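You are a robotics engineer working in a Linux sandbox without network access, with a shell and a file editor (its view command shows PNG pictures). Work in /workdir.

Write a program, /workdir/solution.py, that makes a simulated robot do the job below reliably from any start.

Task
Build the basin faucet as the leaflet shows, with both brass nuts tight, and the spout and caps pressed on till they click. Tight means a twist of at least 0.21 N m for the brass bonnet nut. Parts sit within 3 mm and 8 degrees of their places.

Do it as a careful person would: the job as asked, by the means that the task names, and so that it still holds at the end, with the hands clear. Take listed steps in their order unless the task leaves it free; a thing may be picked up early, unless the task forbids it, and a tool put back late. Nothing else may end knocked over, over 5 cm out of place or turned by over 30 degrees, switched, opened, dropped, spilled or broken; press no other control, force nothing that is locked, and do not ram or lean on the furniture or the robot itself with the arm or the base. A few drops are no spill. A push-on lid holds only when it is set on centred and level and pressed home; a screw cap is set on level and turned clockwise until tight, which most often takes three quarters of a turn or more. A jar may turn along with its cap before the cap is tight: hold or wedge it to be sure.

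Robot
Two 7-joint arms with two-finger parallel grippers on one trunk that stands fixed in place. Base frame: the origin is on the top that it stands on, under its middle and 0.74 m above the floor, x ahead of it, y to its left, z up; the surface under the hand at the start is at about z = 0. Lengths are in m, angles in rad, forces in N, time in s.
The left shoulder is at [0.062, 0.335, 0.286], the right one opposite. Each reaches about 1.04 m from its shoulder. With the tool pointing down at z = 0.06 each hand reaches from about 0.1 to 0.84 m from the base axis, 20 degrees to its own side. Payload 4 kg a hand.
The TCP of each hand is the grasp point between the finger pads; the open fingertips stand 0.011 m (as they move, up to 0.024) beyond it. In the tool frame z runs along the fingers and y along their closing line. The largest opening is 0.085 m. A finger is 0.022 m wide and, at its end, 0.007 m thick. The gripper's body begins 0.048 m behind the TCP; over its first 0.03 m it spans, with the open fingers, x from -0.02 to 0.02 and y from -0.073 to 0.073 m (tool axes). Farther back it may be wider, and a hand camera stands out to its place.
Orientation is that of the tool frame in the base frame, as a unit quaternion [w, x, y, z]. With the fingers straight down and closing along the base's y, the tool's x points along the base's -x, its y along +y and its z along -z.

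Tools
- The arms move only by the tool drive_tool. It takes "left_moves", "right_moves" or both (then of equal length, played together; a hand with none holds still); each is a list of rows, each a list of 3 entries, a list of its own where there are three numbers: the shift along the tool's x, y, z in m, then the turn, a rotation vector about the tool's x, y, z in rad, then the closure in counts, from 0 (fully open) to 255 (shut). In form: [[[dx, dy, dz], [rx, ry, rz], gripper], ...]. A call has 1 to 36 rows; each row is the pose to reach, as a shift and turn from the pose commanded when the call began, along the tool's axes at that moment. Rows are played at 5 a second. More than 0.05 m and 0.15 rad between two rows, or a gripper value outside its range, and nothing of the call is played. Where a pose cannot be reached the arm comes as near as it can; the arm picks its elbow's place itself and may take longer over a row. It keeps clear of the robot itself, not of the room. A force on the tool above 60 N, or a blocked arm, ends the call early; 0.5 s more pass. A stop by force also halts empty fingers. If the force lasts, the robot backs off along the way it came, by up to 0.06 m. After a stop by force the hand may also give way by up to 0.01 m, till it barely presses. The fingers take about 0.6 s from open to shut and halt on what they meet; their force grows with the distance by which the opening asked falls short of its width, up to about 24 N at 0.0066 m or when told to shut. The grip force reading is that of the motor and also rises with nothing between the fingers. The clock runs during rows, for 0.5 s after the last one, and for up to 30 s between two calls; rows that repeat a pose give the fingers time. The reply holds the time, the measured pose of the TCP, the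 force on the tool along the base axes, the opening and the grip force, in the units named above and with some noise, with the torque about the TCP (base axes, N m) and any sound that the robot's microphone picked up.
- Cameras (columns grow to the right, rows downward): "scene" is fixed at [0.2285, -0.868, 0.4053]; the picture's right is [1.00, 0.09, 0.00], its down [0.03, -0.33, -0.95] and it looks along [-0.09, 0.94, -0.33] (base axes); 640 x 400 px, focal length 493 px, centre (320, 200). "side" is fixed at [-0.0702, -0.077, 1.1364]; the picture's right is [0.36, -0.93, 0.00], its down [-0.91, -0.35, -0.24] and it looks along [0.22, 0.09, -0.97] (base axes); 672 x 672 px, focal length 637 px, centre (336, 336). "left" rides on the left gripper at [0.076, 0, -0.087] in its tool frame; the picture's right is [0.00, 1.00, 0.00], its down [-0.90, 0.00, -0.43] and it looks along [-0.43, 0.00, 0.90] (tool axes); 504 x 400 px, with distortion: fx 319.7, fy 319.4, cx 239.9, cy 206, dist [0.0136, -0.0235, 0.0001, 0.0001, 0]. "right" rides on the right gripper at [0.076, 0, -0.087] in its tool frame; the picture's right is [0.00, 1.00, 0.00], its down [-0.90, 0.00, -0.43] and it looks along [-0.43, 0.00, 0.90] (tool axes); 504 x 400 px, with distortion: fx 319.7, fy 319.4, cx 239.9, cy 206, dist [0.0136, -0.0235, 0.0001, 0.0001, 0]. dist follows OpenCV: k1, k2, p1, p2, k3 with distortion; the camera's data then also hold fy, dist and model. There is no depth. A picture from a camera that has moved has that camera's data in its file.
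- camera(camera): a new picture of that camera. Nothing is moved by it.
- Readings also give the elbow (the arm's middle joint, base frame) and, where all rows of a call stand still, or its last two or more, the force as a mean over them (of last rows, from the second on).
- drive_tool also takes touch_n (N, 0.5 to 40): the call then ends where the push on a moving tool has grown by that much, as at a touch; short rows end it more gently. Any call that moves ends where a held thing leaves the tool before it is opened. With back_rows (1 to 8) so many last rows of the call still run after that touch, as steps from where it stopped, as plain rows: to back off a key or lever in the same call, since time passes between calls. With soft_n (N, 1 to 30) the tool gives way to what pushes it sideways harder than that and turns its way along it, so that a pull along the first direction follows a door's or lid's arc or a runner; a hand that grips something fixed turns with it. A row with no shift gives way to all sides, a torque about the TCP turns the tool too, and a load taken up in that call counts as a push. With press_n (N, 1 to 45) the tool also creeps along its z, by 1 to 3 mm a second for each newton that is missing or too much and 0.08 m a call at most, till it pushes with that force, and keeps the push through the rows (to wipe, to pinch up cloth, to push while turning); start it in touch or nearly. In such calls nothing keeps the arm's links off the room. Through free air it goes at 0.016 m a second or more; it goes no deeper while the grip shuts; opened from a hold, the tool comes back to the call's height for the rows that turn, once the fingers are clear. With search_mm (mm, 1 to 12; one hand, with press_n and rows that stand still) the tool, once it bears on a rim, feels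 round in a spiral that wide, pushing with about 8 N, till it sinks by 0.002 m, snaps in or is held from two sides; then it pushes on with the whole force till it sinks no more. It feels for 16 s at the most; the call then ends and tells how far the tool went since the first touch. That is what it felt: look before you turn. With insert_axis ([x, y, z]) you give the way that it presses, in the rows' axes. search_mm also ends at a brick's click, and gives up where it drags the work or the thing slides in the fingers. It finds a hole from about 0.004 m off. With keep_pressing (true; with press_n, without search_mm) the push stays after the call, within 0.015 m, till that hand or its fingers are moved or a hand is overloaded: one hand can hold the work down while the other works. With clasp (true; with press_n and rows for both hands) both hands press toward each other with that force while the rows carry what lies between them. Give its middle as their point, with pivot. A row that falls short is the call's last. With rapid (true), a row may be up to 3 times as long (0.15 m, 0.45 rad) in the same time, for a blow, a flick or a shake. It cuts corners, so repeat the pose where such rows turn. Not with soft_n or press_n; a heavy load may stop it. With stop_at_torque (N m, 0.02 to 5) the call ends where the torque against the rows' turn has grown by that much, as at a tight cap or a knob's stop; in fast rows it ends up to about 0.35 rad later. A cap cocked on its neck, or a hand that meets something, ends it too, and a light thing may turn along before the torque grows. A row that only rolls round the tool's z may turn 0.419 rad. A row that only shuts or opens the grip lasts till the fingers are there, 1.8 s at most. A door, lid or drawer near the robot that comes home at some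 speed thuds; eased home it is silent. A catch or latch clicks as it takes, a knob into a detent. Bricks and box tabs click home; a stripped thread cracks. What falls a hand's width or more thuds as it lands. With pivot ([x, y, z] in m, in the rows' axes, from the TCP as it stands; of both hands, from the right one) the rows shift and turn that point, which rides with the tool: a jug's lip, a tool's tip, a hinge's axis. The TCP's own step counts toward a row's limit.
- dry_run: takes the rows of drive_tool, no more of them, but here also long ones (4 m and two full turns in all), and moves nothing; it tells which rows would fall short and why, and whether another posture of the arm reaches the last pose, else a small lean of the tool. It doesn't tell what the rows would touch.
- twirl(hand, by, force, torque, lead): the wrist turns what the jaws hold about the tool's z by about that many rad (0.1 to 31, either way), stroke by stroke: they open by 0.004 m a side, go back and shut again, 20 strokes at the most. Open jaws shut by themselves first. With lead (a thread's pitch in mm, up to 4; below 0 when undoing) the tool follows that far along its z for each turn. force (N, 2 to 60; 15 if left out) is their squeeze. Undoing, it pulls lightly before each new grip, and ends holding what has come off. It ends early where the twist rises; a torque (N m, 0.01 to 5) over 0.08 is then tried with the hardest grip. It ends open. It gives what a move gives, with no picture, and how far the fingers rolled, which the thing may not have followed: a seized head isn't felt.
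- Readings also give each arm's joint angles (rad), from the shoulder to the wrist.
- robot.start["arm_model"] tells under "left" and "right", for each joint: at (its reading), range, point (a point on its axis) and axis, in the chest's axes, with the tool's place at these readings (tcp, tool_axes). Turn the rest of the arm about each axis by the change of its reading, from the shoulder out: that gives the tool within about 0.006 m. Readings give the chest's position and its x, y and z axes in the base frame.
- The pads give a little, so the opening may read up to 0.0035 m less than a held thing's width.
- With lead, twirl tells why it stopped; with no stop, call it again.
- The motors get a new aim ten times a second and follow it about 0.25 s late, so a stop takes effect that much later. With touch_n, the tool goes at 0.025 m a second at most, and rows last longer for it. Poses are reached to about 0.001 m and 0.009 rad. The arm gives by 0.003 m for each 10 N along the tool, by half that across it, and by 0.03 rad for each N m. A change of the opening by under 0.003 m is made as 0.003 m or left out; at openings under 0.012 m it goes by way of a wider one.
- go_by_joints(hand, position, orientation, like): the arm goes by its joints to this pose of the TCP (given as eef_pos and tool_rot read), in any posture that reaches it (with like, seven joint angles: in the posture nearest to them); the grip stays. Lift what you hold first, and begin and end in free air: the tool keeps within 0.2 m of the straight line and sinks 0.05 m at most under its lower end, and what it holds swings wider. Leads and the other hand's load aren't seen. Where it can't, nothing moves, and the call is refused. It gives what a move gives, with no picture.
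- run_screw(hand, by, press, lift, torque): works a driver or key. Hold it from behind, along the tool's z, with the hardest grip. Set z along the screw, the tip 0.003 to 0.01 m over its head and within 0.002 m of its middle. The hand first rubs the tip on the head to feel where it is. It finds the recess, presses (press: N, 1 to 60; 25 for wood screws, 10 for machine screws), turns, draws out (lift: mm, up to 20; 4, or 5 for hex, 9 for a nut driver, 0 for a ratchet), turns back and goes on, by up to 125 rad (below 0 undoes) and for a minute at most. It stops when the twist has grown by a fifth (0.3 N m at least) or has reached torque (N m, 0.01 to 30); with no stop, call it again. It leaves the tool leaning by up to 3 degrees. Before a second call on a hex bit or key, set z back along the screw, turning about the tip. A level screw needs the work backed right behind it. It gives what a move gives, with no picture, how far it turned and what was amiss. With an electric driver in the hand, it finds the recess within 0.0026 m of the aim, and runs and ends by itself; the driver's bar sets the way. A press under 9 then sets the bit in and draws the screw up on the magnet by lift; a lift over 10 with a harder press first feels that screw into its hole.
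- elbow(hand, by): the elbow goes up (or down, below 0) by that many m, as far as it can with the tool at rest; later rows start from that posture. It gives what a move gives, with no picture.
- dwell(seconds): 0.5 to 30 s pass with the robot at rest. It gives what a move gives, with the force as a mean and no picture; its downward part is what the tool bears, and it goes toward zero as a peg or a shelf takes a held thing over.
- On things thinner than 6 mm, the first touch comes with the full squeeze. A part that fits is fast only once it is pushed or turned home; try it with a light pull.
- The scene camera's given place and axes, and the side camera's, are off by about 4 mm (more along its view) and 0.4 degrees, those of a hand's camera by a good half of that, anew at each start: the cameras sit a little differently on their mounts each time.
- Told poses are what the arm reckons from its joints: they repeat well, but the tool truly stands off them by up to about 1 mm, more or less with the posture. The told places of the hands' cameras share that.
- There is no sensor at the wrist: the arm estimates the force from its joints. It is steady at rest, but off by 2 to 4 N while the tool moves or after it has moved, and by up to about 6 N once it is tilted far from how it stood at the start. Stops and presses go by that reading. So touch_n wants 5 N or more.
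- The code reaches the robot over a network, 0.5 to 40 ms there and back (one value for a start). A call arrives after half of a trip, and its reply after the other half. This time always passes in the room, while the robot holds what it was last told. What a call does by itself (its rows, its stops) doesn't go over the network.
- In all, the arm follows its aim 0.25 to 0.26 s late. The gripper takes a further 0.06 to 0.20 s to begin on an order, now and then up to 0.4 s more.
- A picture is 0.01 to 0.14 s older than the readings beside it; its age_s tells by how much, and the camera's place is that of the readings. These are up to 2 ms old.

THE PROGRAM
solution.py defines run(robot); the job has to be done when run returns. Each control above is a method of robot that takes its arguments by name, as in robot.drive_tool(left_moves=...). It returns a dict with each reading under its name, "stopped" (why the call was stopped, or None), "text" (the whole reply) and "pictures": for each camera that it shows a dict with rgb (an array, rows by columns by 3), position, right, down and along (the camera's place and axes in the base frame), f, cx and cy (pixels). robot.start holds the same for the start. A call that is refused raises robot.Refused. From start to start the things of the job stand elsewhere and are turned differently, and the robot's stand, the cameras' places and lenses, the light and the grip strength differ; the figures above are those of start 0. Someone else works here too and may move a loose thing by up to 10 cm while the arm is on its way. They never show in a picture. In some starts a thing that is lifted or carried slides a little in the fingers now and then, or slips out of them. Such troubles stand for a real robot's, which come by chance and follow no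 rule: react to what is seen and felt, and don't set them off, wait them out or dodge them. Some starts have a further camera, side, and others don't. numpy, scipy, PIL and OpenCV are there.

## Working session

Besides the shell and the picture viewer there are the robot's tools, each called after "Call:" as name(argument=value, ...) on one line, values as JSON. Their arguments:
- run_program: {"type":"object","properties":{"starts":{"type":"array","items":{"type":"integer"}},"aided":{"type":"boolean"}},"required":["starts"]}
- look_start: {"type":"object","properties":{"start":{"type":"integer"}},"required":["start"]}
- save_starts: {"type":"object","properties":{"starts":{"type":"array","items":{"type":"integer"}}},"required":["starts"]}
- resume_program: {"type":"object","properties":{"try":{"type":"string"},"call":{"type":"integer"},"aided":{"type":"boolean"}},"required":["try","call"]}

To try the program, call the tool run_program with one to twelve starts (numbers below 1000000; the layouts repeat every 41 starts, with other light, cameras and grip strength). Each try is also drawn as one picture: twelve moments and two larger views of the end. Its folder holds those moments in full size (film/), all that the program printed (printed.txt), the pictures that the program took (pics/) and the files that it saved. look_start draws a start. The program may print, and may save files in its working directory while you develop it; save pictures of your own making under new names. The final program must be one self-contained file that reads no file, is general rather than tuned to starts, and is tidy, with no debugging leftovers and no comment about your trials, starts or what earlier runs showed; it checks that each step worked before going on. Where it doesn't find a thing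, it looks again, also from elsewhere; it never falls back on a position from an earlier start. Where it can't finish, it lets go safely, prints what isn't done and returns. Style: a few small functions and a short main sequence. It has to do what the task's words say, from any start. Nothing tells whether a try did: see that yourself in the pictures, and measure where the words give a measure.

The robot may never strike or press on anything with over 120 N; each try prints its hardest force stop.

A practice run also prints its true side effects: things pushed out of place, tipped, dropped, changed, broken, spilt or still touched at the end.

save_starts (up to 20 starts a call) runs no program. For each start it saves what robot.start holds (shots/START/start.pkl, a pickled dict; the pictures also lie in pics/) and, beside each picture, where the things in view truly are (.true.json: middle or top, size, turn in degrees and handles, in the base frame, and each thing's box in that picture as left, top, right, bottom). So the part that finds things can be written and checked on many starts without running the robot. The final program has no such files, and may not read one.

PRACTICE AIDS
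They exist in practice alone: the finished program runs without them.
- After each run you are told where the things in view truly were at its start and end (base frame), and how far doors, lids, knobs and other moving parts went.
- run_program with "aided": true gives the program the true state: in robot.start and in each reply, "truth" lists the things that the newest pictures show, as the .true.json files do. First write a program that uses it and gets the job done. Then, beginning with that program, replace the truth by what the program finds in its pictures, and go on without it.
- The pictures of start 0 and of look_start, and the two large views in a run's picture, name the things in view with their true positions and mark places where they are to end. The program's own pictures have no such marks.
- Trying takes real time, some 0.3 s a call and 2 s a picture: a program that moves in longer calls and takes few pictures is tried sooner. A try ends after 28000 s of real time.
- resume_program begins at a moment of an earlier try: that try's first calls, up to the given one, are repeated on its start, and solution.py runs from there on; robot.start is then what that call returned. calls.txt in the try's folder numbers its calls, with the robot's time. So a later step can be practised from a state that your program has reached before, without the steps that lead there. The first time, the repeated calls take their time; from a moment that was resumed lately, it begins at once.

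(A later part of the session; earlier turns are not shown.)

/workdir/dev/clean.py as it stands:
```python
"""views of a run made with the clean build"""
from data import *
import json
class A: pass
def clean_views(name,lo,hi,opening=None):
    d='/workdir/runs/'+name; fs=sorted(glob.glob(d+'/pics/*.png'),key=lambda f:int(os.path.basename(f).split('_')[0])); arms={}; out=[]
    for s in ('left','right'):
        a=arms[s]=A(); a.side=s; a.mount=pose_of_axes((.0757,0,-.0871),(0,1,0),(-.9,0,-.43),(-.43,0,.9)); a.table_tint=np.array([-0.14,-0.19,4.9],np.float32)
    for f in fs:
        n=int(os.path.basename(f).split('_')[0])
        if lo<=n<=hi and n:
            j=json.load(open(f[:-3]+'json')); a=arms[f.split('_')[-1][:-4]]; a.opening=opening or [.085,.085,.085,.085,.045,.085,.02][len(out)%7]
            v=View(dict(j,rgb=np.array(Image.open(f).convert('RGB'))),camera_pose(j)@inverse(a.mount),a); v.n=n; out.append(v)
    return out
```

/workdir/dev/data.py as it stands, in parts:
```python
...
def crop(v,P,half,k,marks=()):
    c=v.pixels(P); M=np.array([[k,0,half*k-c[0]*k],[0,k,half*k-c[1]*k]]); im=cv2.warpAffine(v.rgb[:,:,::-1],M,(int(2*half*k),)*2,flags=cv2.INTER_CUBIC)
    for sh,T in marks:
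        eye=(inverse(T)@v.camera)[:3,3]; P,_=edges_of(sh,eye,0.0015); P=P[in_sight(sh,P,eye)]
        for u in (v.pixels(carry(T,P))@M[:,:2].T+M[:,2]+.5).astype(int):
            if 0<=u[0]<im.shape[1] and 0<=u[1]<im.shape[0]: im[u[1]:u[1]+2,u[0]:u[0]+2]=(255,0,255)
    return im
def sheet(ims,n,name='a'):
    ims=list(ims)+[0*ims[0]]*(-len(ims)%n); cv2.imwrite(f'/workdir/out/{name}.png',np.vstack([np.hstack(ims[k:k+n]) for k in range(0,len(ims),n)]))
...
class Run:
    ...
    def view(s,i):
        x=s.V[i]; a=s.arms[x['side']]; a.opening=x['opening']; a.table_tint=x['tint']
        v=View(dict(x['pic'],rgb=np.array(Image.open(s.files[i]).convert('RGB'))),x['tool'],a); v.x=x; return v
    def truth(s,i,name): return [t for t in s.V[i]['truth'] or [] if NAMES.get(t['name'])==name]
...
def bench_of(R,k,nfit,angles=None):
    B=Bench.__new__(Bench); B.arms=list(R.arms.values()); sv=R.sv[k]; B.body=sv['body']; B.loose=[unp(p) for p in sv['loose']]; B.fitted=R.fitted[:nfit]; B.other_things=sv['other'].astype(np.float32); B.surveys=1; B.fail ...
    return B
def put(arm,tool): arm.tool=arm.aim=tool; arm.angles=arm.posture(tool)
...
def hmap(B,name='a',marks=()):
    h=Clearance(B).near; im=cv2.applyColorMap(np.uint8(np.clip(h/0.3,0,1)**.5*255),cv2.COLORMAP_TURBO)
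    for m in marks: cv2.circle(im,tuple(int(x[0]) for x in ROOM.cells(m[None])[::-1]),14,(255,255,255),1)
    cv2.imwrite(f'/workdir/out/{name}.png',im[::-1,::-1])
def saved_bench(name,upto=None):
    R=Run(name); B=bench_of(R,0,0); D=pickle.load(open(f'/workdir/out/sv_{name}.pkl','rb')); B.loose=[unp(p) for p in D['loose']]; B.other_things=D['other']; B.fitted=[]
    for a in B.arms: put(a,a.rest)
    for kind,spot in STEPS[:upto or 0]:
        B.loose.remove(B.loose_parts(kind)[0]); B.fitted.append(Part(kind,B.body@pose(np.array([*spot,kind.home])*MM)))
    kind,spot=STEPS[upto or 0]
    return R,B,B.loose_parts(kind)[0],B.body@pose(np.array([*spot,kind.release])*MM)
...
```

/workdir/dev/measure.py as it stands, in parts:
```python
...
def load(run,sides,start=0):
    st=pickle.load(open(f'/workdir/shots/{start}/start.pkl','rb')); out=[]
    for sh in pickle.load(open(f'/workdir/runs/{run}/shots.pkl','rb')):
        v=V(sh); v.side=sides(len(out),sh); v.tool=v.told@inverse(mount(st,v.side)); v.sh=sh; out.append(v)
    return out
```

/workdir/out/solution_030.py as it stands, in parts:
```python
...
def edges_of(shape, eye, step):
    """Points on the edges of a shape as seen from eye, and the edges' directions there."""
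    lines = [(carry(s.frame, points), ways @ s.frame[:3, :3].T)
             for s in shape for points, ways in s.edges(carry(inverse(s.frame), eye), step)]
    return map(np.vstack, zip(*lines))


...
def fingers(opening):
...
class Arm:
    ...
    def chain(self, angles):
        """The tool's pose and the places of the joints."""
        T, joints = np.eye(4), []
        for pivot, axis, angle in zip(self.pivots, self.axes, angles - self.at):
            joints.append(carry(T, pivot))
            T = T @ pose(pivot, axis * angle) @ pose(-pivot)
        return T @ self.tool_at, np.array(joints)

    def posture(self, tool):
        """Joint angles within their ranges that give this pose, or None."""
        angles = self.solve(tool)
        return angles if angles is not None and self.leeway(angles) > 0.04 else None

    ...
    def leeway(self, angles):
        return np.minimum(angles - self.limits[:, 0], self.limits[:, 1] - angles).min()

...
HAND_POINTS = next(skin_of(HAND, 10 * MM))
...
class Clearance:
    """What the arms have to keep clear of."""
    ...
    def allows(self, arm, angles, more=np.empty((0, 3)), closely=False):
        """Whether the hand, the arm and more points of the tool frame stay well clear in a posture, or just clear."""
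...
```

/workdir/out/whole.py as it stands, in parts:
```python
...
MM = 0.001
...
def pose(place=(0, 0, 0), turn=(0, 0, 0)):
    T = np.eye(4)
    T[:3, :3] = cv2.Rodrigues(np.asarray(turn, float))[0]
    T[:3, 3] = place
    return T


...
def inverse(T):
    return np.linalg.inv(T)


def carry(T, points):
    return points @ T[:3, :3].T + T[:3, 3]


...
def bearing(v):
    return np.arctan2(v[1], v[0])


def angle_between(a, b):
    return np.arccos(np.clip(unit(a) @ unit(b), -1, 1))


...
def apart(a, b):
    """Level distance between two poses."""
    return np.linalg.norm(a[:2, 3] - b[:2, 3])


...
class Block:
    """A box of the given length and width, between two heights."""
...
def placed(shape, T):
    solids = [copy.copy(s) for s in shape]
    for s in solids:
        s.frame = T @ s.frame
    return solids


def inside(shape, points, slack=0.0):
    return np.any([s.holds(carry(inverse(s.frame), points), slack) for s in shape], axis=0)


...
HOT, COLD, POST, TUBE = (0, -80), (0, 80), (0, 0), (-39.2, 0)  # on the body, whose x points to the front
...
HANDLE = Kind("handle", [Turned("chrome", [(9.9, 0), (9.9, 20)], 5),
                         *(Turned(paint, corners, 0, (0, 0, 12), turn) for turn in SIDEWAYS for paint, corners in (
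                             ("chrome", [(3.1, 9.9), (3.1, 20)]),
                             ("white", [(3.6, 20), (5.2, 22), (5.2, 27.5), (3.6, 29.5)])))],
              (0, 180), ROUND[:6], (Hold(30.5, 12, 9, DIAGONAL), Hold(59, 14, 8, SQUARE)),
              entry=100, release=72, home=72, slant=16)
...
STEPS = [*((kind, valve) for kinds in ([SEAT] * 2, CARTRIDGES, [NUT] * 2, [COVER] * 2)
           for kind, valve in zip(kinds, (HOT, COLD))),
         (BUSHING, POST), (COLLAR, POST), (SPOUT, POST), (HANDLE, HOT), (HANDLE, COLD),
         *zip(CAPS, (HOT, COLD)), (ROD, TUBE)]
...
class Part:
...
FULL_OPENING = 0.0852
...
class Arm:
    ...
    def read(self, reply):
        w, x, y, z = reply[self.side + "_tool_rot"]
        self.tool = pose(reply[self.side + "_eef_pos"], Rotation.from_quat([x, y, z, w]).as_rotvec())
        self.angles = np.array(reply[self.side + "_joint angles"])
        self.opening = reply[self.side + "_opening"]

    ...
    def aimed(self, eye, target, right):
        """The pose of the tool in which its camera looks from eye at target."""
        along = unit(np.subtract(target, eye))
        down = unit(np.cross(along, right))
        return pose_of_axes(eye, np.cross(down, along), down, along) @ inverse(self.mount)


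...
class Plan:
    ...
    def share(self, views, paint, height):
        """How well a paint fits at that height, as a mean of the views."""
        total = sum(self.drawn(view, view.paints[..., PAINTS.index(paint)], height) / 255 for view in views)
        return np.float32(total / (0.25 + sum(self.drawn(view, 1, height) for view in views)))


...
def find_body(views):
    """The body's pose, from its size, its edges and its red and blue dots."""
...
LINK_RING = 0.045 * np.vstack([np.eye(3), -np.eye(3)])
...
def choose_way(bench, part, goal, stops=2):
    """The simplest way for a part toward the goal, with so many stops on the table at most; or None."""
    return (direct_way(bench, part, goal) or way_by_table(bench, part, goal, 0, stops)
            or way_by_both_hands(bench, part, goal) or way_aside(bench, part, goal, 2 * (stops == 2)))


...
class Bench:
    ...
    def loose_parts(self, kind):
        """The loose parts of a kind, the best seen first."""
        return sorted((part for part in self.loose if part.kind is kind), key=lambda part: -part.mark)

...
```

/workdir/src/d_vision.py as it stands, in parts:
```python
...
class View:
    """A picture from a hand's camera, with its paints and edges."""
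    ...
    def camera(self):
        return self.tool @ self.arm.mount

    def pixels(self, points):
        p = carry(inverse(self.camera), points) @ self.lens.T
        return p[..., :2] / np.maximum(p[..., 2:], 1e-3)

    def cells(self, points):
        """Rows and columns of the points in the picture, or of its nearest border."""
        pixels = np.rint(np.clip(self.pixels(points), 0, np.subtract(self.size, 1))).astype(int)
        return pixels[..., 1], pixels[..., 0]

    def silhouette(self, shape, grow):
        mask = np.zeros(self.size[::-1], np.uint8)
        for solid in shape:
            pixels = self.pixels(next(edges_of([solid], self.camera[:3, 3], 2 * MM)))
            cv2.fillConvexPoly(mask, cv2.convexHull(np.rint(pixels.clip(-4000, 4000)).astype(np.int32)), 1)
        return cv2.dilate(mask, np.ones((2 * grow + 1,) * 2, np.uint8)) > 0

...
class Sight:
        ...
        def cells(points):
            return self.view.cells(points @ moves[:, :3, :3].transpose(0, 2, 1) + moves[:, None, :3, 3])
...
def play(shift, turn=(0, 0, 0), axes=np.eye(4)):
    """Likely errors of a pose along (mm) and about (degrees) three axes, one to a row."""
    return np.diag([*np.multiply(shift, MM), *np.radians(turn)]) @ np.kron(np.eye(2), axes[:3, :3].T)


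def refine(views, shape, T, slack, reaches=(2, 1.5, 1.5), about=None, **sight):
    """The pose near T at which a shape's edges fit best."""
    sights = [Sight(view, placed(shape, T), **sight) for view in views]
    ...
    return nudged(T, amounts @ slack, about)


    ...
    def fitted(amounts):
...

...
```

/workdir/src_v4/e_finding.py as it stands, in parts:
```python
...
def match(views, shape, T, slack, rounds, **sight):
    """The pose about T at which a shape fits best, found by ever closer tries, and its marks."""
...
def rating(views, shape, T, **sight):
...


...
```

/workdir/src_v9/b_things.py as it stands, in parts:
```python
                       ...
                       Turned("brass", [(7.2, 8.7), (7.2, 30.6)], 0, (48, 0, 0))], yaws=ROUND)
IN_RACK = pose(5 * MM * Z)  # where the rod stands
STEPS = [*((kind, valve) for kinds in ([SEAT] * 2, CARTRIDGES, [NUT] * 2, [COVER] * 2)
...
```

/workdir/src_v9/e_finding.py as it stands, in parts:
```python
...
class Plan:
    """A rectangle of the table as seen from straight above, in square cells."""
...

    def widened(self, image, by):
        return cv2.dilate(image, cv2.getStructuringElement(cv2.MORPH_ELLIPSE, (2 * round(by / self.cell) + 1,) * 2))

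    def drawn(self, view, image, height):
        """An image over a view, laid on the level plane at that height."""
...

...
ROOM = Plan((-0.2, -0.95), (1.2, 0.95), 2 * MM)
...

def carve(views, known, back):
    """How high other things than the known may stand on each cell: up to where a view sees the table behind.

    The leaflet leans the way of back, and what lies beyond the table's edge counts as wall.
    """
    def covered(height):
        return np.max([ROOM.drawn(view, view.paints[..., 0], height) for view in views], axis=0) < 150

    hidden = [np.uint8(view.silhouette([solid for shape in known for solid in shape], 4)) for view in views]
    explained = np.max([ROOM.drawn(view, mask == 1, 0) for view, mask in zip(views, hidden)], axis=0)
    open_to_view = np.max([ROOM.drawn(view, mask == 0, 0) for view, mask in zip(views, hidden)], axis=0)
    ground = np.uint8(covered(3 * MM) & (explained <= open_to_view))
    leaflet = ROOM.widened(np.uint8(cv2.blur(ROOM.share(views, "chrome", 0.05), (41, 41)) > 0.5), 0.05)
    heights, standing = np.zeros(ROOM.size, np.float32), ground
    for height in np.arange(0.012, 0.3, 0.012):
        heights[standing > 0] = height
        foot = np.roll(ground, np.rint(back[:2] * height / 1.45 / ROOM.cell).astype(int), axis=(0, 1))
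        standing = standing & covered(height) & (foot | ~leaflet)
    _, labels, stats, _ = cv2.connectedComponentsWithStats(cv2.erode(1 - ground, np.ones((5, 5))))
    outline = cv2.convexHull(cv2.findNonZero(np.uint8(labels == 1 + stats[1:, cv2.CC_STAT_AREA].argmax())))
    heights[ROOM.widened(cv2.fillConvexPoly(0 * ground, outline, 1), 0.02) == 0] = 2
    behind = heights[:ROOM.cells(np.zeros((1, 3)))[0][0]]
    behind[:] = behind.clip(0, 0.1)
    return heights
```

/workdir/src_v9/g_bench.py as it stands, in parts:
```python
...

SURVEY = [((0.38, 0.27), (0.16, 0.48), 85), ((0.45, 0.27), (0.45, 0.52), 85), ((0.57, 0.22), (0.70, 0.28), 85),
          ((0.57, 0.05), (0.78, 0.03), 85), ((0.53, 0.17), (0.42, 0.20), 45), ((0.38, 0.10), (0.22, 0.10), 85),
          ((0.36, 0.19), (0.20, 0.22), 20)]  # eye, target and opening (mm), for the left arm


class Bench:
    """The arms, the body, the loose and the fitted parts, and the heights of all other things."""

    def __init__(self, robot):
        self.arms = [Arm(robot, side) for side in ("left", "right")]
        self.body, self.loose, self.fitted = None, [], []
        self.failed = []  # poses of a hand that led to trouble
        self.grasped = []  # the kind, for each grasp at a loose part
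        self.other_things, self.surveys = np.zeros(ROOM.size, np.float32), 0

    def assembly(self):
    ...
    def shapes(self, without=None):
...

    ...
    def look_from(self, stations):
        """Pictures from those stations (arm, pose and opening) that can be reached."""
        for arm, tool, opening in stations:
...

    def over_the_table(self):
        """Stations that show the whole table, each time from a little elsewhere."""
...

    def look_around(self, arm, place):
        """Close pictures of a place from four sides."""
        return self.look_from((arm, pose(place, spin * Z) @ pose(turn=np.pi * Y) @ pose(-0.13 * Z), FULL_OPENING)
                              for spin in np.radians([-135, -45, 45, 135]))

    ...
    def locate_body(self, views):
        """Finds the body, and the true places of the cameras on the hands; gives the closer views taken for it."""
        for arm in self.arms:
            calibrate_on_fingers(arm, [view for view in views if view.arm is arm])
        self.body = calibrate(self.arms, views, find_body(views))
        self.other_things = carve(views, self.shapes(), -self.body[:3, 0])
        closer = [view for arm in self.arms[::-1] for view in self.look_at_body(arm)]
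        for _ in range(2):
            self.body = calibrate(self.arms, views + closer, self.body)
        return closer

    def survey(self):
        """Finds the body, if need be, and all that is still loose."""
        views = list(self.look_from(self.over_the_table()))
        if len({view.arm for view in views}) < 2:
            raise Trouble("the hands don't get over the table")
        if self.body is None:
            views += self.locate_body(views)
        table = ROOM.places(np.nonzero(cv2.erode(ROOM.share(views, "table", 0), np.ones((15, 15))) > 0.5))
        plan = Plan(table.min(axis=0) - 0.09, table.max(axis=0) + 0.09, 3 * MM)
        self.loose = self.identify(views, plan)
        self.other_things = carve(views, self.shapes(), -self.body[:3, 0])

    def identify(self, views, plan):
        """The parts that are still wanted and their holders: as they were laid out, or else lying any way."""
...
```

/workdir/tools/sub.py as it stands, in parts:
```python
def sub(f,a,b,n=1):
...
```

```bash
cd /workdir; python - <<'E'
import sys; sys.path.insert(0,'tools')
from sub import sub
sub('dev/data.py',"a.table_tint=x['tint']\n","a.table_tint=np.median([y['tint'] for y in s.V if y['side']==x['side']],0)\n")
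sub('src/b_things.py','''IN_RACK = ''','''LEAFLET = [*placed([Block("chrome", 302, 420, -4, 0, (151, 0))], pose(4.5 * MM * Z, -1.052 * Y)),
           Block("brass", 188, 420, 0, 3, (96, 0))]  # it leans along x from the middle of its foot
IN_RACK = ''')
sub('src/e_finding.py','''    def widened(self''','''    def seen_from(self, T):
        """The x and the y (mm) of every cell in the frame of a pose."""
        places = self.places(np.indices(self.size).reshape(2, -1))
        return carry(inverse(T), places).T[:2].reshape(2, *self.size) / MM

    def widened(self''')
s=open('src/e_finding.py').read()
i=s.index('def carve('); j=s.index('    _, labels, stats, _ = cv2.connectedComponentsWithStats(cv2.erode(1 - ground')
s=s[:i]+'''def covered(views, height):
    """The cells at that height behind which no view sees the table."""
    return np.max([ROOM.drawn(view, view.paints[..., 0], height) for view in views], axis=0) < 150


def find_leaflet(views, body):
    """The pose of the leaflet, which faces about as the body does, from its foot and its edges; or None."""
    table, window, fits = np.float32(~covered(views, 0)), Plan(np.full(2, -0.24), np.full(2, 0.24), ROOM.cell), []
    for yaw in bearing(-body[:3, 0]) + np.radians(range(-30, 31, 2)):
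        x, y = window.seen_from(pose(turn=yaw * Z))
        before, beside, under = ((abs(x - middle) < deep) & (abs(abs(y) - aside) < wide) for middle, deep, aside, wide
                                 in ((-8, 8, 0, 210), (10, 15, 220, 10), (25, 25, 0, 210)))
        fit = cv2.filter2D(table, -1, before / before.sum() + beside / beside.sum() - 3 * under / under.sum())
        fits.append((fit.max(), pose(ROOM.places(np.nonzero(fit == fit.max()))[0], yaw * Z)))
    T = max(fits, key=lambda fit: fit[0])[1]
    T = match(views, LEAFLET, T, play((6, 10, 0), (0, 0, 2), T), 6)[0]
    T = refine(views, LEAFLET, T, play((2, 2, 0), (0, 0, 0.5)))
    return T if rating(views, LEAFLET, T)[0] > 0.3 else None


def carve(views, known, leaflet):
    """How high other things than the known may stand on each cell: up to where a view sees the table behind.

    The leaflet has its own slope, and what lies beyond the table's edge counts as wall.
    """
    hidden = [np.uint8(view.silhouette([solid for shape in known for solid in shape], 4)) for view in views]
    explained = np.max([ROOM.drawn(view, mask == 1, 0) for view, mask in zip(views, hidden)], axis=0)
    open_to_view = np.max([ROOM.drawn(view, mask == 0, 0) for view, mask in zip(views, hidden)], axis=0)
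    ground = np.uint8(covered(views, 3 * MM) & (explained <= open_to_view))
    heights, standing = np.zeros(ROOM.size, np.float32), ground
    for height in np.arange(0.012, 0.3, 0.012):
        heights[standing > 0] = height
        standing = standing & covered(views, height)
    if leaflet is not None:
        x, y = ROOM.seen_from(leaflet)
        heights = np.where((x > -10) & (x < 155) & (abs(y) < 214), np.float32(6 + 1.75 * x).clip(0) * MM, heights)
'''+s[j:]
open('src/e_finding.py','w').write(s)
sub('src/g_bench.py','''        self.other_things = carve(views, self.shapes(), -self.body[:3, 0])
        closer''','''        self.other_things = carve(views, self.shapes(), find_leaflet(views, self.body))
        closer''')
sub('src/g_bench.py','''        self.loose = self.identify(views, plan)
        self.other_things = carve(views, self.shapes(), -self.body[:3, 0])
''','''        self.leaflet = find_leaflet(views, self.body)
        if self.leaflet is not None:
            for view in views:
                view.clear &= ~view.silhouette(placed(LEAFLET, self.leaflet), 3)
        self.loose = self.identify(views, plan)
        self.other_things = carve(views, self.shapes(), self.leaflet)
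''')
sub('src/g_bench.py','self.body, self.loose, self.fitted = None, [], []','self.body, self.leaflet, self.loose, self.fitted = None, None, [], []')
E
cat dev/mc.py | head -60; grep -l "out/sv_" dev/*.py
```

```text
from data import *
names=[os.path.basename(d) for d in sorted(glob.glob('/workdir/runs/02[68]_start*'))]
Runs={}
def scene(seed):
    dice=np.random.default_rng(seed); n=names[dice.integers(len(names))]
    if n not in Runs:
        Runs[n]=R=Run(n); R.V=R.D=None
    R=Runs[n]; B=bench_of(R,0,0); B.fitted=[]
    for a in B.arms: put(a,a.rest)
    k=dice.integers(16)
    for kind,spot in STEPS[:k]:
        B.loose.remove(B.loose_parts(kind)[0]); B.fitted.append(Part(kind,B.body@pose(np.array([*spot,kind.home])*MM)))
    if k>10: B.loose=[p for p in B.loose if p.kind is STEPS[k][0] and p is B.loose_parts(p.kind)[0] or p.kind not in (HANDLE,*CAPS) or not B.under_spout()[ROOM.cells(hull_of(p.solids))].any()]
    kind,spot=STEPS[k]; part=B.loose_parts(kind)[0]; goal=B.body@pose(np.array([*spot,kind.release])*MM)
    C=Clearance(B,part); lays=list(lays_of(kind,True)); free=np.minimum(C.near,np.maximum(B.other_things,relief([s for s in B.shapes(part)][:4+min(k,10)]+[p.solids for p in B.loose if p is not part])))
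    while True:
        lay,_=lays[dice.integers(len(lays))]; f=dice.choice([0,0,dice.uniform()])
        P=(part.pose[:3,3]*(1-f)+goal[:3,3]*f)*(1,1,0)+np.array([*dice.normal(size=2)*.045,0])
        T=pose(P,dice.uniform(0,7)*Z)@lay
        if not free[ROOM.cells(hull_of(placed(kind.shape,T)))].any(): break
    part.pose=T
    return n,k,B,part,goal
if __name__=='__main__':
  for seed in range(int(sys.argv[1]),int(sys.argv[2])):
    n,k,B,part,goal=scene(seed); t=time.time(); s='%d %s %d %s tilt %.0f %s:'%(seed,n[:3]+n[-3:],k,part.kind.name.replace(' ','_'),tilt_of(part.pose),(part.pose[:2,3]*1e3).round()); res='LOOP'
    if not choose_way(B,part,goal):
        others=[o for o in B.loose if o is not part and o.kind not in (RACK,STAND,ROD)]
        for gap,o in cheapest([(cdist(hull_of(part.solids),hull_of(o.solids)).min(),o) for o in others]):
            w=gap<.06 and way_aside(B,o,B.body@pose(.1*Z))
            if w: o.pose=settled(o.kind,w.goal); s+=' room'
    for _ in range(5):
        w=choose_way(B,part,goal)
        if w is None: res='FAIL picks=%d'%len(Clearance(B,part).picks(B.arms,part)); break
        if w.hold.grazing: s+=' awkward'
        if w.final or w.taker: res='ok' if w.final else 'ok hand'; break
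        part.pose=settled(part.kind,w.goal); s+=' table%.0f'%tilt_of(w.goal)
    print(s,res,'%.0fs'%(time.time()-t),flush=True)
dev/data.py
dev/x1.py
dev/z2.py
```

```bash
cd /workdir/dev; cat > l10.py <<'E'
from data import *
def resurvey(B,views):
    table = ROOM.places(np.nonzero(cv2.erode(ROOM.share(views, "table", 0), np.ones((15, 15))) > 0.5))
    plan = Plan(table.min(axis=0) - 0.09, table.max(axis=0) + 0.09, 3 * MM)
    B.leaflet = find_leaflet(views, B.body); e=-1
    if B.leaflet is not None:
        e=rating(views,LEAFLET,B.leaflet)[0]
        for view in views: view.clear &= ~view.silhouette(placed(LEAFLET, B.leaflet), 3)
    B.loose = B.identify(views, plan); B.other_things = carve(views, B.shapes(), B.leaflet); return e
def ways(B):
    out=[]; B.loose=list(B.loose); B.fitted=[]
    for a in B.arms: put(a,a.rest)
    for kind,spot in STEPS:
        goal=B.body@pose(np.array([*spot,kind.release])*MM); ps=B.loose_parts(kind)
        if not ps: out.append('NONE'); continue
        for part in ps:
            w=choose_way(B,part,goal)
            if w: break
        out.append('FAIL' if w is None else ('d' if w.final else 'h' if w.taker else 't')+'%.0f'%np.degrees(angle_between((part.pose@w.grip)[:3,2],-Z)))
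        B.loose.remove(part); B.fitted.append(Part(kind,B.body@pose(np.array([*spot,kind.home])*MM)))
    return out
if __name__=='__main__':
  for name in sys.argv[1:]:
    R=Run(name); n=[i for i,x in enumerate(R.V) if 'survey' not in x['stack']][0]; vs=[R.view(i) for i in range(min(n,22))]
    old=bench_of(R,0,0); B=bench_of(R,0,0); t=time.time(); e=resurvey(B,vs); t=time.time()-t
    pickle.dump(dict(loose=[(p.kind.name,0,p.pose,p.mark) for p in B.loose],other=B.other_things,leaflet=B.leaflet),open(f'/workdir/out/sv_{name}.pkl','wb'))
    s=''
    for p in old.loose:
        q=min(B.loose_parts(p.kind),key=lambda q:apart(p.pose,q.pose),default=None)
        if q is None or apart(p.pose,q.pose)>.002 or abs(q.mark-p.mark)>.1: s+=' [%s %s %.2f -> %s]'%(p.kind.name,(p.pose[:2,3]*1e3).round(),p.mark,q and '%.0fmm %.2f'%(apart(p.pose,q.pose)*1e3,q.mark))
    a,b=ways(old),ways(B)
    print(name[:3],name[9:],'e%.2f'%e,len(old.loose),len(B.loose),s,' '.join('%s:%s>%s'%(k.name,x,y) for (k,_),x,y in zip(STEPS,a,b) if x!=y or x[0] in 'FN'),'%.0fs'%t,flush=True)
E
export OMP_NUM_THREADS=1; time ( (python l10.py 029_start139 > /tmp/o1.txt 2>&1 &); python l10.py 026_start143; cat /tmp/o1.txt ); cat > l11.py <<'E'
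from data import *
ims=[]
for name in sys.argv[1:]:
    R=Run(name)
    for h in (R.sv[0]['other'].astype(np.float32),pickle.load(open(f'/workdir/out/sv_{name}.pkl','rb'))['other']):
        im=cv2.applyColorMap(np.uint8(np.clip(h/0.3,0,1)**.5*255),cv2.COLORMAP_TURBO)[::-1,::-1][170:620,120:830]; ims.append(im)
sheet(ims,2)
E
sleep 10; cat /tmp/o1.txt; python l11.py 029_start139 026_start143
```

```text
026 143 e0.42 2 2  blue cap:d0>d16 55s
029 139 e0.45 2 2  [handle [ 530. -449.] 0.27 -> 0mm 0.49]  53s
029 139 e0.45 2 2  [handle [ 530. -449.] 0.27 -> 0mm 0.49]  53s
real	1m12.108s
user	1m10.307s
sys	0m0.486s
```

View /workdir/out/a.png

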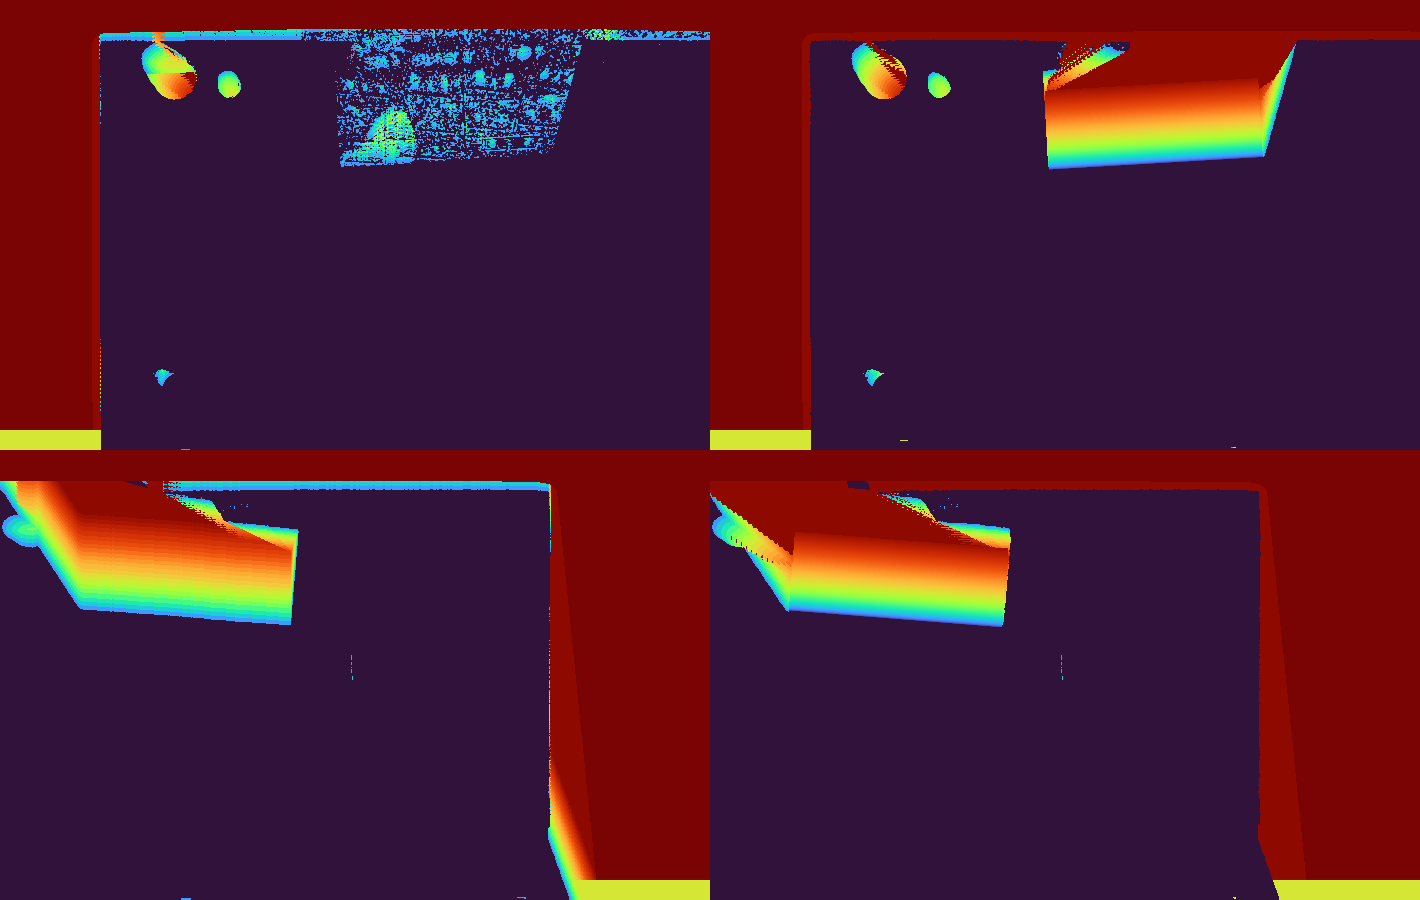

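```bash
cd /workdir; python - <<'E'
import sys; sys.path.insert(0,'tools')
from sub import sub
sub('src/b_things.py','''LEAFLET = [*placed([Block("chrome", 302, 420, -4, 0, (151, 0))], pose(4.5 * MM * Z, -1.052 * Y)),
           Block("brass", 188, 420, 0, 3, (96, 0))]  # it leans along x from the middle of its foot
''','''PAGE = placed([Block("chrome", 302, 420, -4, 0, (151, 0))], pose(4.5 * MM * Z, -1.052 * Y))  # it leans along x
LEAFLET = [*PAGE, Block("brass", 188, 420, 0, 3, (96, 0))]
''')
s=open('src/e_finding.py').read().replace('(views, LEAFLET, T','(views, PAGE, T').replace('PAGE, T)[0] > 0.3','PAGE, T)[0] > 0.4'); open('src/e_finding.py','w').write(s)
E
cd dev; ls ../runs/030_start1026/pics/*.png | xargs -n1 basename | sort -n | tail -100 | tr '\n' ' ' | sed 's/.png//g; s/_left/l/g; s/_right/r/g'; cat l6.py | head -30
```

```text
635r 640r 649l 652l 658l 664l 669r 675r 685r 688r 691r 704r 710r 713r 719r 737l 740l 746l 752l 755l 758l 771l 777l 780l 783l 786l 791l 796l 801l 807r 810r 813r 816r 821r 826r 831r 838l 841l 844l 847l 852l 857l 862l 868r 871r 874r 877r 882r 887r 892r 900l 903l 906l 909l 914l 917l 920l 923l 929l 934l 939l 945r 948r 951r 954r 959r 964r 969r 976l 979l 982l 985l 990l 995l 1000l 1006r 1009r 1012r 1015r 1020r 1025r 1030r 1038l 1041l 1044l 1047l 1052l 1055l 1058l 1061l 1066l 1071l 1076l 1083r 1086r 1089r 1092r 1097r 1102r 1107r from data import *
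ims=[]
for s in range(0,44):
    st=pickle.load(open(f'/workdir/shots/{s}/start.pkl','rb'))
    for cam in ('scene','side'):
        p=st['pictures'].get(cam)
        if p is None: continue
        C=camera_pose(p); px=lambda P:(lambda q:q[:,:2]/q[:,2:]*p['f']+(p['cx'],p['cy']))(carry(inverse(C),P))
        for side in ('left','right'):
            T=pose(st[side+'_eef_pos'],Rotation.from_quat(np.roll(st[side+'_tool_rot'],-1)).as_rotvec())
            c=px(carry(T,np.array([[.02,0,-.09],[.1,0,-.16]]))); d=np.linalg.norm(C[:3,3]-T[:3,3]); h,w=p['rgb'].shape[:2]
            view=unit(C[:3,3]-T[:3,3])@T[:3,:3]
            if (c>5).all() and (c<(w-5,h-5)).all():
                k=400/(0.32*p['f']/d); M=np.array([[k,0,200-c[0,0]*k],[0,k,200-c[0,1]*k]]); im=cv2.warpAffine(p['rgb'][:,:,::-1],M,(400,400),flags=cv2.INTER_CUBIC)
                for sol in placed(HAND+fingers(.085),T):
                    u=px(hull_of([sol]))@M[:,:2].T+M[:,2]; cv2.polylines(im,[cv2.convexHull(u.astype(np.int32))],1,(255,0,255),1)
                cv2.putText(im,f'{s} {cam} {side} {view.round(1)}',(3,14),0,.45,(0,0,255),1); ims.append((d/p['f']*500-abs(view[1])*.7,im,cam))
ims.sort(key=lambda x:x[0]); print(len(ims))
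sheet([x[1] for x in ims if x[2]=='scene'][:10]+[x[1] for x in ims if x[2]=='side'][:5],5)
```

```bash
cd /workdir/dev; cat > l12.py <<'E'
from l10 import *
from clean import clean_views
R=Run('027_start124') if glob.glob('/workdir/runs/027_start124') else Run('023_start124')
first=clean_views('030_start1026',1,73)
print([v.n for v in first])
body=find_body(first[:14]); print(body[:3,3])
for lo,hi in ((578,643),(752,831),(838,892),(914,969)):
    vs=clean_views('030_start1026',lo,hi)[:14]
    B=bench_of(R,0,0); B.body=body; B.fitted=[Part(k,body@pose(np.array([*s,k.home])*MM)) for k,s in STEPS[:12]]
    e=resurvey(B,vs); print(lo,len(vs),e,None if B.leaflet is None else B.leaflet[:2,3],[(p.kind.name,(p.pose[:2,3]*1e3).round().tolist(),round(float(p.mark),2)) for p in B.loose],flush=True)
    for a in B.arms: put(a,a.rest)
    for p in B.loose_parts(HANDLE):
        w=choose_way(B,p,B.body@pose(np.array([*COLD,72])*MM)); print('   way',w and (w.arm.side,w.final))
    if lo==578: hmap(B,'b'); sheet([crop(v,np.array([.588,-.348,.01]),60,3) for v in vs[7:12]],5)
E
python l12.py
```

```text
[8, 12, 15, 19, 25, 31, 37, 44, 48, 51, 55, 61, 67, 73]
[0.309 0.011 0.   ]
578 14 0.32166193918438296 [ 0.509 -0.085] [('rack', [430.0, 251.0], 0.65), ('stand', [423.0, -315.0], 0.37), ('handle', [587.0, -347.0], 0.48), ('red cap', [451.0, -8.0], 0.54), ('blue cap', [209.0, -85.0], 0.55), ('rod', [430.0, 251.0], 0.32)]
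   way None
752 14 0.3772685508878582 [ 0.511 -0.084] [('rack', [430.0, 251.0], 0.45), ('stand', [424.0, -315.0], 0.44), ('handle', [587.0, -347.0], 0.48), ('red cap', [456.0, -8.0], 0.58), ('blue cap', [213.0, -89.0], 0.69), ('rod', [430.0, 251.0], 0.38)]
   way None
838 14 0.35646144583840916 [ 0.508 -0.085] [('rack', [430.0, 251.0], 0.73), ('stand', [423.0, -316.0], 0.46), ('handle', [587.0, -346.0], 0.49), ('red cap', [452.0, -7.0], 0.57), ('blue cap', [209.0, -85.0], 0.44), ('rod', [430.0, 251.0], 0.28)]
   way ('right', False)
914 14 0.3285927844736344 [ 0.508 -0.085] [('rack', [430.0, 251.0], 0.61), ('stand', [423.0, -315.0], 0.38), ('handle', [587.0, -347.0], 0.46), ('red cap', [451.0, -8.0], 0.51), ('blue cap', [210.0, -85.0], 0.53), ('rod', [430.0, 251.0], 0.31)]
   way None
```

View /workdir/out/b.png

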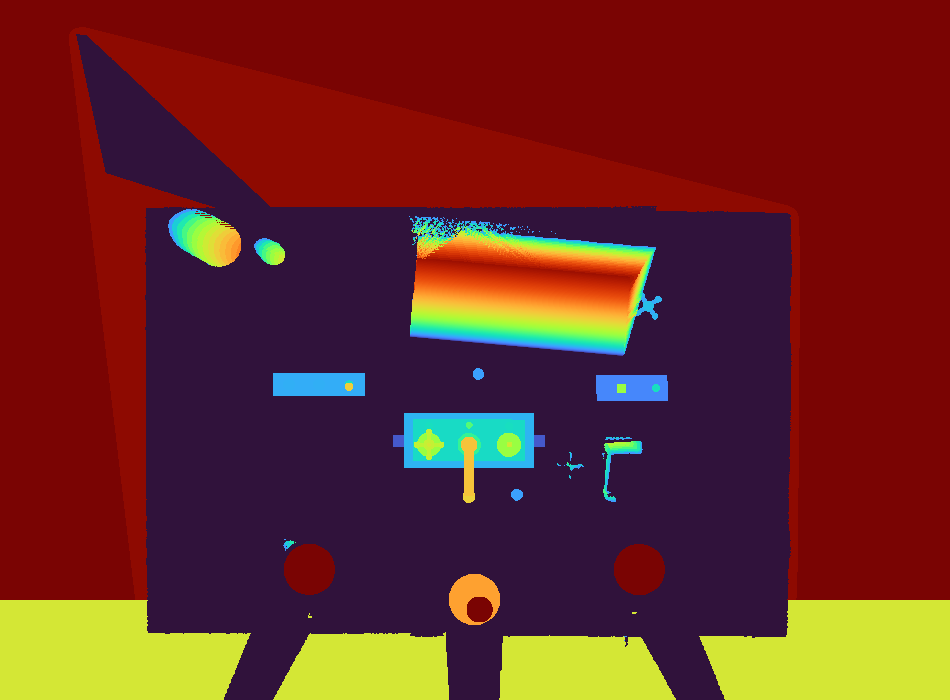

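View /workdir/out/a.png

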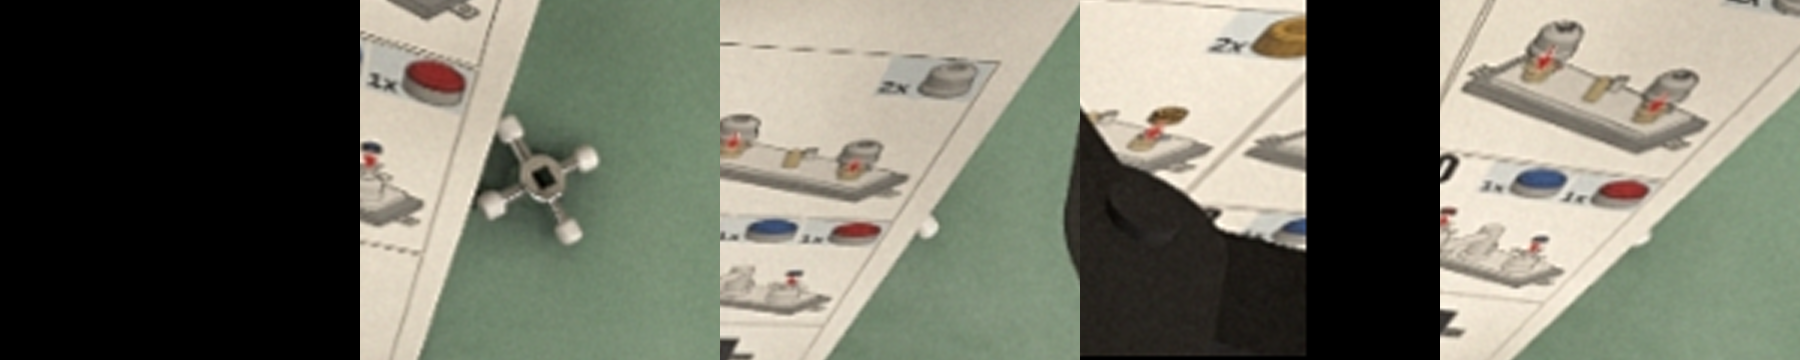

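```bash
cd /workdir/dev; cat > l12.py <<'E'
from l10 import *
from clean import clean_views
R=Run('023_start124')
body=find_body(clean_views('030_start1026',1,73))
vs=clean_views('030_start1026',578,643)[:14]
B=bench_of(R,0,0); B.body=body; B.fitted=[Part(k,body@pose(np.array([*s,k.home])*MM)) for k,s in STEPS[:12]]
resurvey(B,vs)
P=np.array([[1.0,.68,0]])
for k,v in enumerate(vs):
    c=v.cells(P); print(k,v.pixels(P).round(),v.clear[c],v.paints[...,0][c],[j for j,s in enumerate(B.shapes()) if v.silhouette(s,4)[c][0]])
x,y=ROOM.seen_from(B.leaflet); B.other_things[(y<-214)&(y>-330)&(x>-10)&(x<200)]=0
for a in B.arms: put(a,a.rest)
p,=B.loose_parts(HANDLE); w=choose_way(B,p,B.body@pose(np.array([*COLD,72])*MM)); print('way',w and (w.arm.side,w.final,np.degrees(angle_between((p.pose@w.grip)[:3,2],-Z))), (inverse(B.leaflet)@p.pose)[:3,3])
E
python l12.py
```

```text
0 [[-149. -596.]] [False] [0] []
1 [[153. -93.]] [False] [0] []
2 [[41. 53.]] [ True] [0] [0]
3 [[-117.   95.]] [False] [0] [0]
4 [[-187. -265.]] [False] [0] []
5 [[-589. -782.]] [False] [255] []
6 [[-395. -726.]] [False] [255] []
7 [[-349619. -288213.]] [False] [255] []
8 [[-349692. -197383.]] [False] [0] []
9 [[-605.  -52.]] [False] [0] []
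10 [[-165.   89.]] [False] [0] []
11 [[-1083.  -640.]] [False] [0] []
12 [[-1339. -1281.]] [False] [255] []
13 [[-2854. -2415.]] [False] [255] []
way ('right', False, np.float64(31.99999999999999)) [ 0.101 -0.254  0.   ]
```

```bash
cd /workdir; python - <<'E'
import sys; sys.path.insert(0,'tools')
from sub import sub
sub('src/d_vision.py','''        mask = np.zeros(self.size[::-1], np.uint8)
        for solid in shape:
            pixels = self.pixels(next(edges_of([solid], self.camera[:3, 3], 2 * MM)))
            cv2.fillConvexPoly(mask, cv2.convexHull(np.rint(pixels.clip(-4000, 4000)).astype(np.int32)), 1)
''','''        mask, (along, eye) = np.zeros(self.size[::-1], np.uint8), self.camera[:3, 2:].T
        for solid in shape:
            points = next(edges_of([solid], eye, 2 * MM))
            pixels = self.pixels(points[(points - eye) @ along > 0.02])
            if len(pixels):
                cv2.fillConvexPoly(mask, cv2.convexHull(np.rint(pixels).astype(np.int32)), 1)
''')
sub('src/g_bench.py','''SURVEY = [((0.38, 0.27), (0.16, 0.48), 85), ((0.45, 0.27), (0.45, 0.52), 85), ((0.57, 0.22), (0.70, 0.28), 85),
          ((0.57, 0.05), (0.78, 0.03), 85), ((0.53, 0.17), (0.42, 0.20), 45), ((0.38, 0.10), (0.22, 0.10), 85),
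          ((0.36, 0.19), (0.20, 0.22), 20)]  # eye, target and opening (mm), for the left arm
''','''SURVEY = [((0.38, 0.27), (0.16, 0.48), 85), ((0.45, 0.27), (0.45, 0.52), 85), ((0.56, 0.45), (0.53, 0.40), 85),
          ((0.57, 0.22), (0.70, 0.28), 85), ((0.57, 0.05), (0.78, 0.03), 85), ((0.53, 0.17), (0.42, 0.20), 45),
          ((0.38, 0.10), (0.22, 0.10), 85), ((0.36, 0.19), (0.20, 0.22), 20)]  # the left eye, target and opening (mm)
''')
E
cd dev; cat > l13.py <<'E'
from data import *
R=Run('029_start136'); B=bench_of(R,0,0); B.surveys=0
for k in range(3):
  for arm,tool,o in B.over_the_table():
    q=arm.posture(tool)
    if q is None or abs(tool[1,3])>.36:
        T,j=arm.chain(q); P=carry(T,HAND_POINTS); print(k,arm.side,tool[:3,3],q,arm.leeway(q).round(2),P.min(0),P.max(0),j[3],Clearance(B).allows(arm,q))
# silhouettes of the fingers as before?
sys.path.insert(0,'/workdir/out'); import importlib.util
sp=importlib.util.spec_from_file_location('old','/workdir/out/solution_030.py'); old=importlib.util.module_from_spec(sp); sys.modules['old']=old; sp.loader.exec_module(old)
for i in (0,4,6,30,40,50):
    v=R.view(i); sh=placed(fingers(v.opening),v.tool); a=v.silhouette(sh,5); b=old.View.silhouette(v,sh,5); print(i,a.sum(),(a!=b).sum())
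E
python l13.py
```

```text
0 left [0.524 0.44  0.412] [-0.377  0.139  0.     1.448 -0.233  1.231  0.4  ] 0.81 [0.374 0.399 0.447] [0.585 0.509 0.695] [0.112 0.356 0.703] False
0 right [ 0.523 -0.439  0.412] [-0.378  0.135 -0.     1.452 -0.237  1.226  0.395] 0.82 [ 0.372 -0.51   0.447] [ 0.585 -0.398  0.695] [ 0.111 -0.356  0.703] False
1 left [0.554 0.415 0.356] [-0.239  0.25   0.     1.454 -0.114  1.163  0.262] 0.88 [0.427 0.37  0.395] [0.625 0.472 0.645] [0.16  0.36  0.693] False
1 right [ 0.553 -0.415  0.356] [-0.239  0.247 -0.     1.459 -0.117  1.158  0.256] 0.88 [ 0.426 -0.473  0.396] [ 0.624 -0.37   0.645] [ 0.158 -0.36   0.694] False
2 left [0.508 0.423 0.381] [-0.335  0.065  0.     1.644 -0.215  1.056  0.396] 0.89 [0.349 0.381 0.415] [0.566 0.484 0.661] [0.084 0.344 0.706] False
2 right [ 0.507 -0.423  0.381] [-0.335  0.062 -0.     1.649 -0.219  1.051  0.392] 0.88 [ 0.347 -0.485  0.416] [ 0.565 -0.381  0.661] [ 0.083 -0.344  0.706] False
0 28633 0
4 40760 0
6 44831 0
30 45225 0
40 28242 0
50 28836 0
```

```bash
cd /workdir/dev; cat > l13.py <<'E'
from data import *
for name in ('029_start136','029_start205'):
  R=Run(name); B=bench_of(R,0,0); B.surveys=0; C=Clearance(B)
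  for arm,tool,o in B.over_the_table():
    q=arm.posture(tool); T,j=arm.chain(q); P=carry(T,HAND_POINTS); links=(np.linspace(j[3],j[5],9)[:,None]+LINK_RING).reshape(-1,3)
    if not C.allows(arm,q): 
        A=np.vstack([P,links]); bad=A[A[:,2]<C.far[ROOM.cells(A)]+.008]; print(name,arm.side,tool[:3,3],len(bad),bad[:2],C.far[ROOM.cells(bad[:2])],inside(C.columns,P).sum())
E
python l13.py
```

```text
029_start136 left [0.524 0.44  0.412] 532 [[0.476 0.485 0.469]
 [0.48  0.484 0.46 ]] [2. 2.] 0
029_start136 right [ 0.523 -0.439  0.412] 490 [[ 0.475 -0.465  0.471]
 [ 0.479 -0.464  0.462]] [2. 2.] 0
029_start205 right [ 0.522 -0.441  0.409] 158 [[ 0.417 -0.496  0.675]
 [ 0.407 -0.495  0.671]] [2. 2.] 0
```

```bash
cd /workdir; python - <<'E'
import sys; sys.path.insert(0,'tools')
from sub import sub
s=open('src/g_bench.py').read(); o=open('src_v9/g_bench.py').read()
i=s.index('SURVEY = '); j=s.index('\n\nclass Bench'); s=s[:i]+o[o.index('SURVEY = '):o.index('\n\nclass Bench')]+s[j:]
open('src/g_bench.py','w').write(s)
sub('src/g_bench.py','self.body, self.leaflet, self.loose, self.fitted = None, None, [], []','self.body, self.loose, self.fitted = None, [], []')
sub('src/g_bench.py','''    def look_around(self''','''    def beside(self, leaflet):
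        """Stations that show the table past the ends of the leaflet."""
        for end in (0.24, -0.24):
            eye, target = carry(leaflet, np.array([(0.03, end, 0.5), (0.05, end, 0)]))
            arm = self.arms[int(eye[1] < 0)]
            yield arm, arm.aimed(eye, target, -Y), FULL_OPENING

    def look_around(self''')
sub('src/g_bench.py','''        table = ROOM.places(np.nonzero(cv2.erode(ROOM.share(views, "table", 0), np.ones((15, 15))) > 0.5))
        plan = Plan(table.min(axis=0) - 0.09, table.max(axis=0) + 0.09, 3 * MM)
        self.leaflet = find_leaflet(views, self.body)
        if self.leaflet is not None:
            for view in views:
                view.clear &= ~view.silhouette(placed(LEAFLET, self.leaflet), 3)
        self.loose = self.identify(views, plan)
        self.other_things = carve(views, self.shapes(), self.leaflet)

    def identify(self, views, plan):
        """The parts that are still wanted and their holders: as they were laid out, or else lying any way."""
''','''        leaflet = find_leaflet(views, self.body)
        if leaflet is not None:
            views += self.look_from(self.beside(leaflet))
            for view in views:
                view.clear &= ~view.silhouette(placed(LEAFLET, leaflet), 3)
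        self.loose = self.identify(views)
        self.other_things = carve(views, self.shapes(), leaflet)

    def identify(self, views):
        """The parts that are still wanted and their holders: as they were laid out, or else lying any way."""
        table = ROOM.places(np.nonzero(cv2.erode(ROOM.share(views, "table", 0), np.ones((15, 15))) > 0.5))
        plan = Plan(table.min(axis=0) - 0.09, table.max(axis=0) + 0.09, 3 * MM)
''')
sub('dev/l10.py','''    table = ROOM.places(np.nonzero(cv2.erode(ROOM.share(views, "table", 0), np.ones((15, 15))) > 0.5))
    plan = Plan(table.min(axis=0) - 0.09, table.max(axis=0) + 0.09, 3 * MM)
''','')
sub('dev/l10.py','B.identify(views, plan)','B.identify(views)'); sub('dev/l10.py','rating(views,LEAFLET,','rating(views,PAGE,')
sub('dev/l10.py',"    a,b=ways(old),ways(B)\n","""    C=Clearance(B); s+=' st'+''.join('-' if a.posture(T) is None else 'y' if C.allows(a,a.posture(T)) else 'n' for a,T,_ in B.beside(B.leaflet)); n=len(old.loose),len(B.loose)
    a,b=ways(old),ways(B)
""")
sub('dev/l10.py',"len(old.loose),len(B.loose),s,","n,s,")
E
grep -n "identify\|carve" dev/logwrap.py tools/*.py; cd dev; python - <<'E'
seen={}
for n in open('/tmp/all.txt').read().split(): seen[int(n[9:])%41]=n
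import glob,os
for d in sorted(glob.glob('/workdir/runs/02[235]_*/views.pkl'),reverse=True):
    n=d.split('/')[-2]; seen.setdefault(int(n[9:])%41,n)
print(len(seen)); open('/tmp/lay.txt','w').write('\n'.join(v for k,v in sorted(seen.items()))+'\n')
E
export OMP_NUM_THREADS=1 OPENBLAS_NUM_THREADS=1; (head -21 /tmp/lay.txt | xargs python l10.py > /tmp/o1.txt 2>&1 &); (tail -n +22 /tmp/lay.txt | xargs python l10.py > /tmp/o2.txt 2>&1 &) ; sleep 560; cat /tmp/o1.txt /tmp/o2.txt | cut -c1-250
```

```text
41
029 205 e0.75 (18, 18)  styy  53s
023 124 e0.73 (18, 18)  styy blue cartridge:d8>t16 red cap:FAIL>FAIL 47s
023 125 e0.74 (18, 18)  styy seat:d0>t16 seat:t16>d0 52s
023 126 e0.75 (18, 18)  styn spout:h1>h2 58s
029 127 e0.74 (18, 18)  styy  57s
023 128 e0.73 (18, 18)  styy  52s
023 129 e0.73 (18, 18)  styy  46s
026 144 e0.75 (18, 18)  styy seat:d0>t24 seat:t24>d0 nut:d0>d16 55s
026 145 e0.74 (18, 18)  styy red cap:d8>d16 46s
026 146 e0.73 (18, 18)  [spout [ 243. -164.] 0.58 -> 6mm 0.56] styy cover:d0>d16 spout:h3>h0 handle:FAIL>FAIL 51s
026 147 e0.74 (18, 18)  styy  57s
028 189 e0.75 (18, 18)  [bushing [ 281. -345.] 0.70 -> 0mm 0.58] styy spout:h5>h6 57s
028 190 e0.74 (18, 18)  styy  54s
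028 191 e0.74 (18, 18)  styn  45s
```

```bash
cd /workdir
python tools/lint.py 2>&1 | grep -v "unused local" | head; awk 'length>120{print FILENAME": "FNR}' src/*.py; sleep 570
```

```text
stored only set()
longest functions [(26, 'likely_poses'), (24, 'carve'), (24, '__init__'), (23, 'travel'), (23, '__init__'), (20, 'grips_of'), (20, 'fit'), (20, 'feel_load')]
```

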